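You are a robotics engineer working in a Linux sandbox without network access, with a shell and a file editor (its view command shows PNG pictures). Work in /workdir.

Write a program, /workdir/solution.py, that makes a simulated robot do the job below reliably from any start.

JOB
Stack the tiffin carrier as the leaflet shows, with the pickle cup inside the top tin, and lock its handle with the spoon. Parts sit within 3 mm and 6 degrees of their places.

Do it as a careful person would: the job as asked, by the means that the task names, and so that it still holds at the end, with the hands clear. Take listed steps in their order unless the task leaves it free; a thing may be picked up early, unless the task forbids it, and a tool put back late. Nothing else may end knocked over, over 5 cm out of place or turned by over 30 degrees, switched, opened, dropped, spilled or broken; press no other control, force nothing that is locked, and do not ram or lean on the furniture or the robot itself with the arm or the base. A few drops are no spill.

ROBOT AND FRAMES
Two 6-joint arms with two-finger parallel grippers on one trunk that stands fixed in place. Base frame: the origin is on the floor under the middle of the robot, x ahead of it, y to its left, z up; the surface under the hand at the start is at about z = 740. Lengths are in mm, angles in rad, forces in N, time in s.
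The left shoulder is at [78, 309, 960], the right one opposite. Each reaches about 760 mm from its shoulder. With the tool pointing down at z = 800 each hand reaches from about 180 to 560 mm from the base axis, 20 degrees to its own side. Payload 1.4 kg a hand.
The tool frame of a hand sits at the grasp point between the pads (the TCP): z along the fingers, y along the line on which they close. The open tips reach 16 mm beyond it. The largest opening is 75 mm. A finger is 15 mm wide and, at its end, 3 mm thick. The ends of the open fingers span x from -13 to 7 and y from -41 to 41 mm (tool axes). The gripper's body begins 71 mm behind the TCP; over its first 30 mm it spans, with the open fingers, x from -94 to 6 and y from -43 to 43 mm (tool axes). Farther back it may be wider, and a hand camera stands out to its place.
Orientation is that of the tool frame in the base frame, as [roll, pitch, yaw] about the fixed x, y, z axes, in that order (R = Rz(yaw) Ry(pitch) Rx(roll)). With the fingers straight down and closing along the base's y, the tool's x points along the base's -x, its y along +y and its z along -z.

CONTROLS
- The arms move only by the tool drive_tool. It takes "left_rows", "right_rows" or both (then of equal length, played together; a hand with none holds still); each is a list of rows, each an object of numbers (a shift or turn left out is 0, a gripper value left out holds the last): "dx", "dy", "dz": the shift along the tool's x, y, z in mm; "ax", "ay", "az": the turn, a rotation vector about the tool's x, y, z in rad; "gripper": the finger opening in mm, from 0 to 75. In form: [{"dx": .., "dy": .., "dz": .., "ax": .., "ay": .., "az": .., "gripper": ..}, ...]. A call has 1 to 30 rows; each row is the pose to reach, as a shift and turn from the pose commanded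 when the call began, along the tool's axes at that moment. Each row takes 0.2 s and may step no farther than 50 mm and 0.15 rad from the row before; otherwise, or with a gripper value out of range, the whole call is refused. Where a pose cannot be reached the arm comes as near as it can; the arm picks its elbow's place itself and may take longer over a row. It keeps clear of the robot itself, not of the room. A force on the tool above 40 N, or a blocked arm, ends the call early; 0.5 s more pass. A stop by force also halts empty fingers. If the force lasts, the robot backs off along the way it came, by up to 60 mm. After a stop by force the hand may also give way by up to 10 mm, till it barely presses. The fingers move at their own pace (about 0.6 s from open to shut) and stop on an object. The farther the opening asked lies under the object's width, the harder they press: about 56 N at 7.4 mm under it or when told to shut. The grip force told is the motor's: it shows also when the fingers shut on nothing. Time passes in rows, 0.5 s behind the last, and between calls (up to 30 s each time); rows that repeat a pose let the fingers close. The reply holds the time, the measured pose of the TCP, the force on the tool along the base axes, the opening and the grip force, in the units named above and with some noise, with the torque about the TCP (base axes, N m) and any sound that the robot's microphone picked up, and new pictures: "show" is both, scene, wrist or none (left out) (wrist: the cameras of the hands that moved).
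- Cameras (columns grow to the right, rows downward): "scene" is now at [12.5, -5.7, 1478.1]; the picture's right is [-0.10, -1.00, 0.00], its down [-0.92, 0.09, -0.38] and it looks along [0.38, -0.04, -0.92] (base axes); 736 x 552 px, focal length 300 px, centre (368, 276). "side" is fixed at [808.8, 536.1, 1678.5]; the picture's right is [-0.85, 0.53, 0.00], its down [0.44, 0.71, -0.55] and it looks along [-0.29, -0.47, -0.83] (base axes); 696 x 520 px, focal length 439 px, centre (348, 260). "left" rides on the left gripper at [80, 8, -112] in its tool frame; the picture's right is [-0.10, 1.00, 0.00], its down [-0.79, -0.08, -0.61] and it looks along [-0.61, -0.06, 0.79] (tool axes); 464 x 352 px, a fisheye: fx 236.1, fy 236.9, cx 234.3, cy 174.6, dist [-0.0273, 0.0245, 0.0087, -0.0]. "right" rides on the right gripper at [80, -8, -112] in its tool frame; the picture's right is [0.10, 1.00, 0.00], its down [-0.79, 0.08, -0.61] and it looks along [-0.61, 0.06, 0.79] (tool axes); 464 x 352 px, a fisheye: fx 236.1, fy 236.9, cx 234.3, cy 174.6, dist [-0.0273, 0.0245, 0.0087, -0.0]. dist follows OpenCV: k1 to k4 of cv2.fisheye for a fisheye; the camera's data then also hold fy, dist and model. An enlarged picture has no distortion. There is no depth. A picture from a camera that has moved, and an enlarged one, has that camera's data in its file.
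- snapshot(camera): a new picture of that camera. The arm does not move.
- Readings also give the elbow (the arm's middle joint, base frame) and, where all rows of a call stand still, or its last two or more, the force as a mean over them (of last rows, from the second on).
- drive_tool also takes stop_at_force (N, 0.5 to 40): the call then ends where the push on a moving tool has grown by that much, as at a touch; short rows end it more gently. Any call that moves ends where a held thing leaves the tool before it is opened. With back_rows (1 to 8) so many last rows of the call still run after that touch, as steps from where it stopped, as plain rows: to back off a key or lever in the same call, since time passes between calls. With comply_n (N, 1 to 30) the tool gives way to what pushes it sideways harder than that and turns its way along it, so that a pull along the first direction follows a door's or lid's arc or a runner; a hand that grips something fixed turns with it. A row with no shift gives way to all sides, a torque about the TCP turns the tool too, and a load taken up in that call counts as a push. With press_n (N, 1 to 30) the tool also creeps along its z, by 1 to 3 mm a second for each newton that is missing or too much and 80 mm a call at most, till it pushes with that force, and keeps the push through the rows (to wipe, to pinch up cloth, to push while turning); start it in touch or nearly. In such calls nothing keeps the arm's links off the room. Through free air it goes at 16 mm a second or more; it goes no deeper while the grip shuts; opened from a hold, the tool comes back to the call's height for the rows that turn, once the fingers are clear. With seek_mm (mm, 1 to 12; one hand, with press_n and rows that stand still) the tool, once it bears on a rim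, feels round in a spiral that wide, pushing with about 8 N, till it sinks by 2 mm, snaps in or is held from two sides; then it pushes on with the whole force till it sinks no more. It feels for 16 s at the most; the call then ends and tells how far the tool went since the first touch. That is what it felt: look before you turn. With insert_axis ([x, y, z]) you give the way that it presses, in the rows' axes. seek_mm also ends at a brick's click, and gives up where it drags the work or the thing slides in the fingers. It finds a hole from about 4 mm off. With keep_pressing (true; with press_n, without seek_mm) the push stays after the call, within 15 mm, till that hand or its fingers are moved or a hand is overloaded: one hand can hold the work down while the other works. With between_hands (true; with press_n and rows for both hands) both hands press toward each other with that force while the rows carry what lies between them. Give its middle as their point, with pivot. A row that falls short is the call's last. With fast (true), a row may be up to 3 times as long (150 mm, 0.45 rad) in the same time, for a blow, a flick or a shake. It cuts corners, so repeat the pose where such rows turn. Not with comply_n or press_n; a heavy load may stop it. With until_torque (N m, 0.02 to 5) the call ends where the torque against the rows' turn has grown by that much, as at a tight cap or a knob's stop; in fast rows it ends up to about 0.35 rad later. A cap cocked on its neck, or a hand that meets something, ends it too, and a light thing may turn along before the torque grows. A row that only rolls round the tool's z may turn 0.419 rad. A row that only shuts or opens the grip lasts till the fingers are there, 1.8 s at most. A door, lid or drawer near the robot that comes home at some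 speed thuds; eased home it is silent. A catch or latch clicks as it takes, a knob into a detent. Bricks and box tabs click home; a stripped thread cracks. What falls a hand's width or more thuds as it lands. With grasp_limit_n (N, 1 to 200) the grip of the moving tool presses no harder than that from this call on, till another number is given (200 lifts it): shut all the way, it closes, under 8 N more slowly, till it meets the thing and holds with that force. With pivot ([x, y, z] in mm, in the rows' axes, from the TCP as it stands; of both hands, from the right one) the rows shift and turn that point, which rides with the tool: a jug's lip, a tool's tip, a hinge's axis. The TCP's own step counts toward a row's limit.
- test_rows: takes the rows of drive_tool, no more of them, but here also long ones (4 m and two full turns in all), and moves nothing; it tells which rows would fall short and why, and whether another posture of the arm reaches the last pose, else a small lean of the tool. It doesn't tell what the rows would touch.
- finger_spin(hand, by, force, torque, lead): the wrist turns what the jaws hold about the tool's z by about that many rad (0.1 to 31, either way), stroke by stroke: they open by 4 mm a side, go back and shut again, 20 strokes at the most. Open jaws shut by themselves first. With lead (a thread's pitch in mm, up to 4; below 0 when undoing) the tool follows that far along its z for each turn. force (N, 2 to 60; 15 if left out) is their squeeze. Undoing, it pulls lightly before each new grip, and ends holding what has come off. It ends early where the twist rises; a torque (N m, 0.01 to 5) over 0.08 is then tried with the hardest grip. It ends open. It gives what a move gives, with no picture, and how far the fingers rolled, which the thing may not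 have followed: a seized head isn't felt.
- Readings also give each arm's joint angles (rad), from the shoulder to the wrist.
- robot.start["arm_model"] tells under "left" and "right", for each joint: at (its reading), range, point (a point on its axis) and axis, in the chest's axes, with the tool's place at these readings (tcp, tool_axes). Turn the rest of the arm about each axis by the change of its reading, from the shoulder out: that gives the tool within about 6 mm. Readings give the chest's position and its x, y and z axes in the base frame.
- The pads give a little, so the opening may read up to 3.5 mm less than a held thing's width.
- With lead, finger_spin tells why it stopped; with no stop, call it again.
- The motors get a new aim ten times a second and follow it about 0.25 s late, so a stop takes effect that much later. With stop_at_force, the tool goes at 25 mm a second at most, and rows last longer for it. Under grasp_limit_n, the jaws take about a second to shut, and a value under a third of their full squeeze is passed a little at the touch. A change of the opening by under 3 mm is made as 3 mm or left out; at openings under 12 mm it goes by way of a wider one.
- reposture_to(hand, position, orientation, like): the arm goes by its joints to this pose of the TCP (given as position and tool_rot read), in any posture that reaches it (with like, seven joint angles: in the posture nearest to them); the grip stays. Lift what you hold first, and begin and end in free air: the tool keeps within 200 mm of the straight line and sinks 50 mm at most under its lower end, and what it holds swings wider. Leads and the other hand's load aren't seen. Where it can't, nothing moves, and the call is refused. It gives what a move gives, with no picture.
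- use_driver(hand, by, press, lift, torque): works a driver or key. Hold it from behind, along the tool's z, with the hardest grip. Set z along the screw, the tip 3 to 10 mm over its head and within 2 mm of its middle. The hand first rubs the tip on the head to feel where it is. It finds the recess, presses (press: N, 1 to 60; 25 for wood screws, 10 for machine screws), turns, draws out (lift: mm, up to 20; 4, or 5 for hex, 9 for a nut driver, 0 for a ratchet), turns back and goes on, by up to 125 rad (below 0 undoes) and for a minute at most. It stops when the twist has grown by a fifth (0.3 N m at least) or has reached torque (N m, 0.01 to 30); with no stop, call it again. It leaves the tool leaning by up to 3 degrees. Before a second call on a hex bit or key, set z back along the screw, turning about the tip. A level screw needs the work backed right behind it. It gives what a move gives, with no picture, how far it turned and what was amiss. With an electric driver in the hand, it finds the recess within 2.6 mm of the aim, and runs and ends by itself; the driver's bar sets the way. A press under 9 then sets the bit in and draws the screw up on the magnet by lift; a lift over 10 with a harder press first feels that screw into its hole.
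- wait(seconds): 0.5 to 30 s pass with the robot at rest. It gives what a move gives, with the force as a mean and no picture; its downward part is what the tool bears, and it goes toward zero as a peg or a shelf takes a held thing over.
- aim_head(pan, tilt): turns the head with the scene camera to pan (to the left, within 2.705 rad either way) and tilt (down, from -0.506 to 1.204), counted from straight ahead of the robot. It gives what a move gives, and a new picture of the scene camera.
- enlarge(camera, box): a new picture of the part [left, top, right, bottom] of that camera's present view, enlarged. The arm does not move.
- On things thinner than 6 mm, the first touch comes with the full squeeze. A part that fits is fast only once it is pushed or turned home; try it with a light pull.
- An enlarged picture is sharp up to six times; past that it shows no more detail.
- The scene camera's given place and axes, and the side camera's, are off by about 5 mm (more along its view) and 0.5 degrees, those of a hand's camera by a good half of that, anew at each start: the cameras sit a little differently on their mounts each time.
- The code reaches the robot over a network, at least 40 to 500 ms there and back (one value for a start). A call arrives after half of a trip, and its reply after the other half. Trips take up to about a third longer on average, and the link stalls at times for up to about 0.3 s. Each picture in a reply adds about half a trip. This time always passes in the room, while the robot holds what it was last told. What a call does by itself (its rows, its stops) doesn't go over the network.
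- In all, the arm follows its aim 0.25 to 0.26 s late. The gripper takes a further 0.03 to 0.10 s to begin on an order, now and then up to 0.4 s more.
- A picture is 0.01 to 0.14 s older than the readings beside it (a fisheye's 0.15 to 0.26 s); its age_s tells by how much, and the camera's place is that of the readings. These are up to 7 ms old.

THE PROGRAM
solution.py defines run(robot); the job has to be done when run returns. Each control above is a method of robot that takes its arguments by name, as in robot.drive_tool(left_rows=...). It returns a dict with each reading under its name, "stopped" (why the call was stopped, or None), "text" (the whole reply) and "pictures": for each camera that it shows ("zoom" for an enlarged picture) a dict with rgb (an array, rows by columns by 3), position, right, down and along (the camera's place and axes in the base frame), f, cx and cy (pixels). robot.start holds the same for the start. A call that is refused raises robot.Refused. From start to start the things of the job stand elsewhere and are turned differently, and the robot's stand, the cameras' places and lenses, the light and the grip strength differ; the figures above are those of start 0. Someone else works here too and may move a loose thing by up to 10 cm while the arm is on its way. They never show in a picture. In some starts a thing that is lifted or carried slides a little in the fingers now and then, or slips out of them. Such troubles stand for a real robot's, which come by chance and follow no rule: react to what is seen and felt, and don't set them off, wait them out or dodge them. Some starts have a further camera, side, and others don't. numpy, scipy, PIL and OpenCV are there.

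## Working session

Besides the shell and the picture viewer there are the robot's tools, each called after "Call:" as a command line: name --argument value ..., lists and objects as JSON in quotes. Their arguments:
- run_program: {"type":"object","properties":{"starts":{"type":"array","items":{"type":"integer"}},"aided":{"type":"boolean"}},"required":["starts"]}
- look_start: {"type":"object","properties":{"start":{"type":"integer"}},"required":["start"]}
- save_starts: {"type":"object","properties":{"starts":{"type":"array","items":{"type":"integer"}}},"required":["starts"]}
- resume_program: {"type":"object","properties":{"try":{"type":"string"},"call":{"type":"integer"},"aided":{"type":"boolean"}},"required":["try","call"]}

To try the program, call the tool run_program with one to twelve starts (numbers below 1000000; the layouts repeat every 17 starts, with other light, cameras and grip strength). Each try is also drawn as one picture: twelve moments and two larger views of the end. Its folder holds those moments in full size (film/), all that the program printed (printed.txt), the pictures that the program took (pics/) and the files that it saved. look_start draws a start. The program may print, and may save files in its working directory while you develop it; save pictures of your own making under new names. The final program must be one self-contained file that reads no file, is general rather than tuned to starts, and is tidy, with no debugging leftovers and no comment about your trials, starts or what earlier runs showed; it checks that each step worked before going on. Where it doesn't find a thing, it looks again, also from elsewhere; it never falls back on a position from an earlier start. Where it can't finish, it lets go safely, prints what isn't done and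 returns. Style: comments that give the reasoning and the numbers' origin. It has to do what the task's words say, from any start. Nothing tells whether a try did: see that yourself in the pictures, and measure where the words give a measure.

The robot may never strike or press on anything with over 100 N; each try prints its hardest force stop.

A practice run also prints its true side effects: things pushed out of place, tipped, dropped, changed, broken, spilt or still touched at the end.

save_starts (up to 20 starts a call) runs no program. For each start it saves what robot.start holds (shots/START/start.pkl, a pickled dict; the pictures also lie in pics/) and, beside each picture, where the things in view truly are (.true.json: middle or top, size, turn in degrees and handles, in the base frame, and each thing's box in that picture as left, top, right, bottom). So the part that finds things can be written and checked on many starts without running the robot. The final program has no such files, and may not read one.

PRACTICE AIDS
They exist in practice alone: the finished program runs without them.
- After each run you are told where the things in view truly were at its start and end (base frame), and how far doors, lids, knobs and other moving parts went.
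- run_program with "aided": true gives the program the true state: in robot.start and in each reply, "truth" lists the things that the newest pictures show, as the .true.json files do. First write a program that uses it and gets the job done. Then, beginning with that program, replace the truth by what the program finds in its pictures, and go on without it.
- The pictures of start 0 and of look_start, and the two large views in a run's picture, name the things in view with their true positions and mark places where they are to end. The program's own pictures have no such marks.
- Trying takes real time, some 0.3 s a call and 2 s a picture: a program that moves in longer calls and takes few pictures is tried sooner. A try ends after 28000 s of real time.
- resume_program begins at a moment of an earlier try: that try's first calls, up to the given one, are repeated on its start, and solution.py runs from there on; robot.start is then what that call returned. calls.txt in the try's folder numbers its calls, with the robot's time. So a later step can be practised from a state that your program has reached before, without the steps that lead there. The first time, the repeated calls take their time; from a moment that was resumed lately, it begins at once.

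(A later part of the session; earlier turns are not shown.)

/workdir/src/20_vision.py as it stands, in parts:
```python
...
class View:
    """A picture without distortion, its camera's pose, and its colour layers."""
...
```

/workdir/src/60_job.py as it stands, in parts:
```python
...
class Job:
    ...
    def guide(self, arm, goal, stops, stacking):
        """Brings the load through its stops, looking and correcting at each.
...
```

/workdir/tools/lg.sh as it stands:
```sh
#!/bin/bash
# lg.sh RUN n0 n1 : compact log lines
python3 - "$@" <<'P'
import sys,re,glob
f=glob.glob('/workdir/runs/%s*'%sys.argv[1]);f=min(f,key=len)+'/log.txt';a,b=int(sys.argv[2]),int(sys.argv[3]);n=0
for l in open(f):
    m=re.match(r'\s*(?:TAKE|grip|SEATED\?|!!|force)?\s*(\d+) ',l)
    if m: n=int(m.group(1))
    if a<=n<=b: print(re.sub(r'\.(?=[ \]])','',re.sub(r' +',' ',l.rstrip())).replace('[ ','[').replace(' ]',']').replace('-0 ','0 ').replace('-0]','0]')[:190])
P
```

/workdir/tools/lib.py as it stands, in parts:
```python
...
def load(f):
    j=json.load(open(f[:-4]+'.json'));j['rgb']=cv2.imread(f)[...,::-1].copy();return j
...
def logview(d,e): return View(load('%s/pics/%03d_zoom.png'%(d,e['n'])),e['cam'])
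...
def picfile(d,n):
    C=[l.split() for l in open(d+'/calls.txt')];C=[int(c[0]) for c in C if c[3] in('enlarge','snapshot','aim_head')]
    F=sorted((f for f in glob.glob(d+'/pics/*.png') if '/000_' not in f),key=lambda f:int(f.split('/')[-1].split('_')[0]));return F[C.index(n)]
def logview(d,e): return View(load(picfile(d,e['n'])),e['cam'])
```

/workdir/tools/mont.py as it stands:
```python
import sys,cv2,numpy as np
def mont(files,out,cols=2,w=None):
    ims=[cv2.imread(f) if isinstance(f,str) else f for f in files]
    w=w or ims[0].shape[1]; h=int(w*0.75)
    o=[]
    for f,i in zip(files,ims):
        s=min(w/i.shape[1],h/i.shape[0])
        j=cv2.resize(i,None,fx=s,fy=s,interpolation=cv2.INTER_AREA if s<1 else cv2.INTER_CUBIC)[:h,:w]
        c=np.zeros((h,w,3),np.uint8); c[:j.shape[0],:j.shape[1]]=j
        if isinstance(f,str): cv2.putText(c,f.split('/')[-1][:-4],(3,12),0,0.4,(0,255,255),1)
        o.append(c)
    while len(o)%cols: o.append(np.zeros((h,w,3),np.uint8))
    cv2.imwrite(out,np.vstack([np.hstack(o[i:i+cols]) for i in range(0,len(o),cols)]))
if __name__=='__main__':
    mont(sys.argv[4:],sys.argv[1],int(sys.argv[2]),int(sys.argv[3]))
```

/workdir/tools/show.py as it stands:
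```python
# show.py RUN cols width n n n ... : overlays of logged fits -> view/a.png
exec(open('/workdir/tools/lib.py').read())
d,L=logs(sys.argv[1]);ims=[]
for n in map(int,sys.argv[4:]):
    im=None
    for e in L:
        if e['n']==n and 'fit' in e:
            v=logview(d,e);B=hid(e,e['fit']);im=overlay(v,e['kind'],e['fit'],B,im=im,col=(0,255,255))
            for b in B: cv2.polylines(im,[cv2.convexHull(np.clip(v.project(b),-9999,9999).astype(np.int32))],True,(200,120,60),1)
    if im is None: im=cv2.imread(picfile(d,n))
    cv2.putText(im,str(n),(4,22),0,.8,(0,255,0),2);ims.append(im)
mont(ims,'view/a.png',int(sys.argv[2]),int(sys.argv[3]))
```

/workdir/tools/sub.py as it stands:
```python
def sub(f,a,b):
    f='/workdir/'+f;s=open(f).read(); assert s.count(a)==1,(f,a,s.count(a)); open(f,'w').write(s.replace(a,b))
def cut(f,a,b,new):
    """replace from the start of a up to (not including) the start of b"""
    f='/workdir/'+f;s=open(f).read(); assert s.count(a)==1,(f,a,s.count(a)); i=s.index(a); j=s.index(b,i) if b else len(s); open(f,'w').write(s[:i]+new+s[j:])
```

```bash
cd /workdir && python3 - <<'E'
exec(open('/workdir/tools/sub.py').read())
sub('tools/lib.py',"return F[C.index(n)]","return F[C.index(n)-len(C)]")
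sub('tools/lib.py',"def logview(d,e): return View(load(picfile(d,e['n'])),e['cam'])","def logview(d,e): return View(load(picfile(d,e['n'])),e['cam'])")
E
python3 tools/show.py 024_start10 4 464 469 484 485 501 511 549 528 539; tools/lg.sh 024_start10 527 529 | cut -c1-130; tools/lg.sh 024_start10 538 540 | cut -c1-130
```

```text
 528 examine spoon 0.68/0.68 [193.5 -64.3 758.9] t13.7 y-76 d[-1.5 -0.3 -2.1] r[-4.5 0.9 1.9] F[0 -1 -1] T 194 -52 761 y-75 t15
TAKE 529 t=866 spoon right [193.6 -64.2 761] -> [349.1 -48 896.2] lean 30 cost 2.9 -15.0
 538 examine spoon 0.12/0.12 [374.1 70.8 895.8] t3.6 y84 d[10.2 -35.5 0] r[0.3 4.1 -0.3] F[0 2 -2] T 194 -52 761 y-75 t15
 540 examine spoon 0.55/0.55 [200.4 -44.7 761] t15.0 y-77 d[-0.6 1.3 0] r[0 0 0.8] F[0 2 -2] T 194 -52 761 y-75 t15
TAKE 540 t=882 spoon right [200.4 -44.7 761] -> [349.1 -48 896.3] lean 20 cost 2.2 -15.0
```

View /workdir/view/a.png

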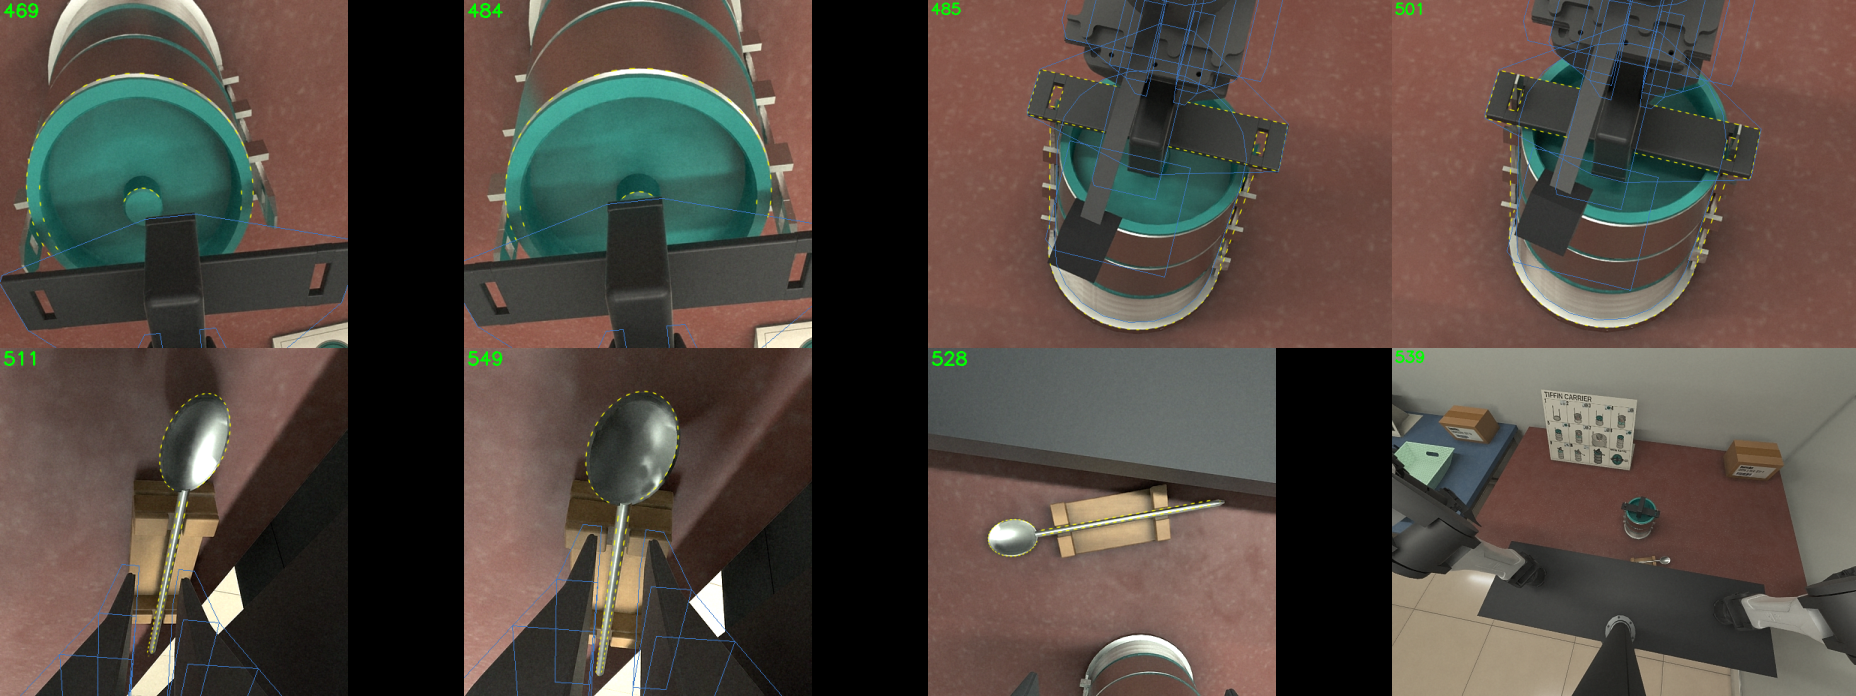

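```bash
cd /workdir && cp -r src bak/src_1410
```

```text
(no output)
```

```bash
cd /workdir && python3 -c "
exec(open('tools/lib.py').read())
d='runs/024_start10';a=cv2.imread(picfile(d,484));b=cv2.imread(picfile(d,549))
cv2.imwrite('view/a.png',np.hstack([cv2.resize(a[:300],None,fx=2,fy=2,interpolation=cv2.INTER_CUBIC),cv2.resize(b[164:464,130:300],None,fx=2,fy=2,interpolation=cv2.INTER_CUBIC)]))"; sed -n 510,514p runs/024_start10/calls.txt
```

```text
510 841.5 s drive_tool
511 841.6 s enlarge
512 844.1 s drive_tool
513 846.3 s drive_tool
514 847.4 s drive_tool
```

View /workdir/view/a.png

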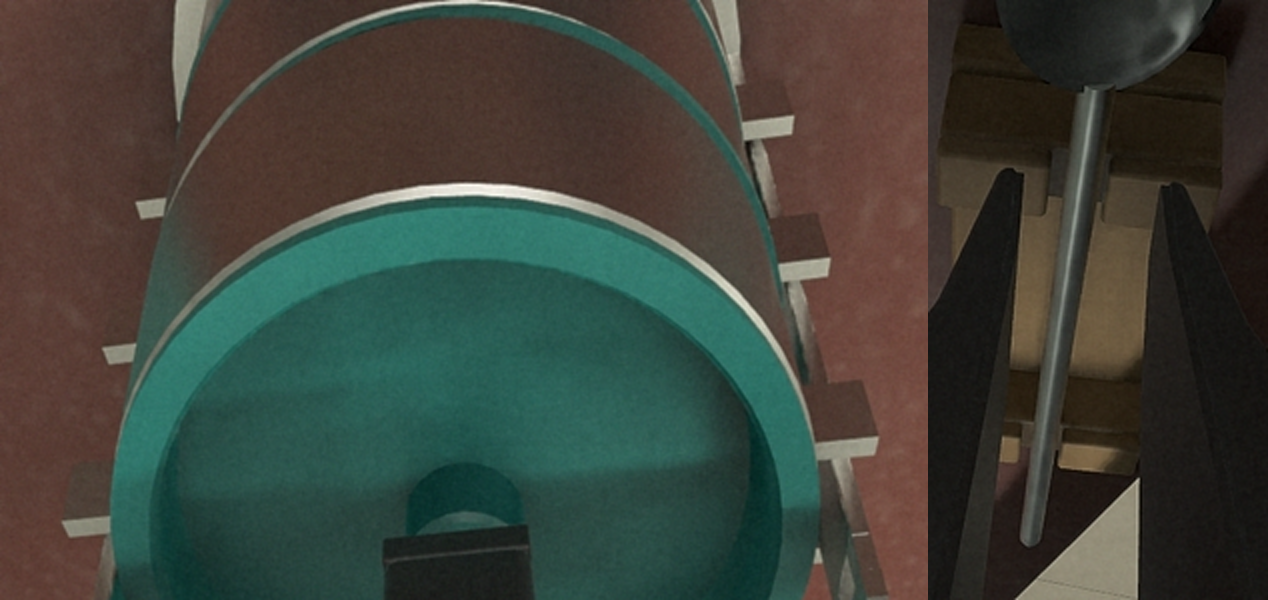

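```bash
cd /workdir && ls && wc -l src/* dev/* && cat mk.sh
```

```text
bak
dev
exp
mk.sh
pics
runs
shots
solution.py
src
start0
tools
view
  151 src/10_geom.py
  485 src/20_vision.py
  316 src/30_plan.py
  212 src/40_arm.py
  248 src/50_bench.py
  457 src/60_job.py
   90 dev/hooks.py
 1959 total
#!/bin/bash
# mk.sh [extra dev files]: solution.py = src + dev hooks (+extras); mk.sh final: src only
cd /workdir
if [ "$1" = final ]; then cat src/*.py > solution.py; else cat src/*.py dev/hooks.py "$@" > solution.py; fi
python3 -c "import solution"
```

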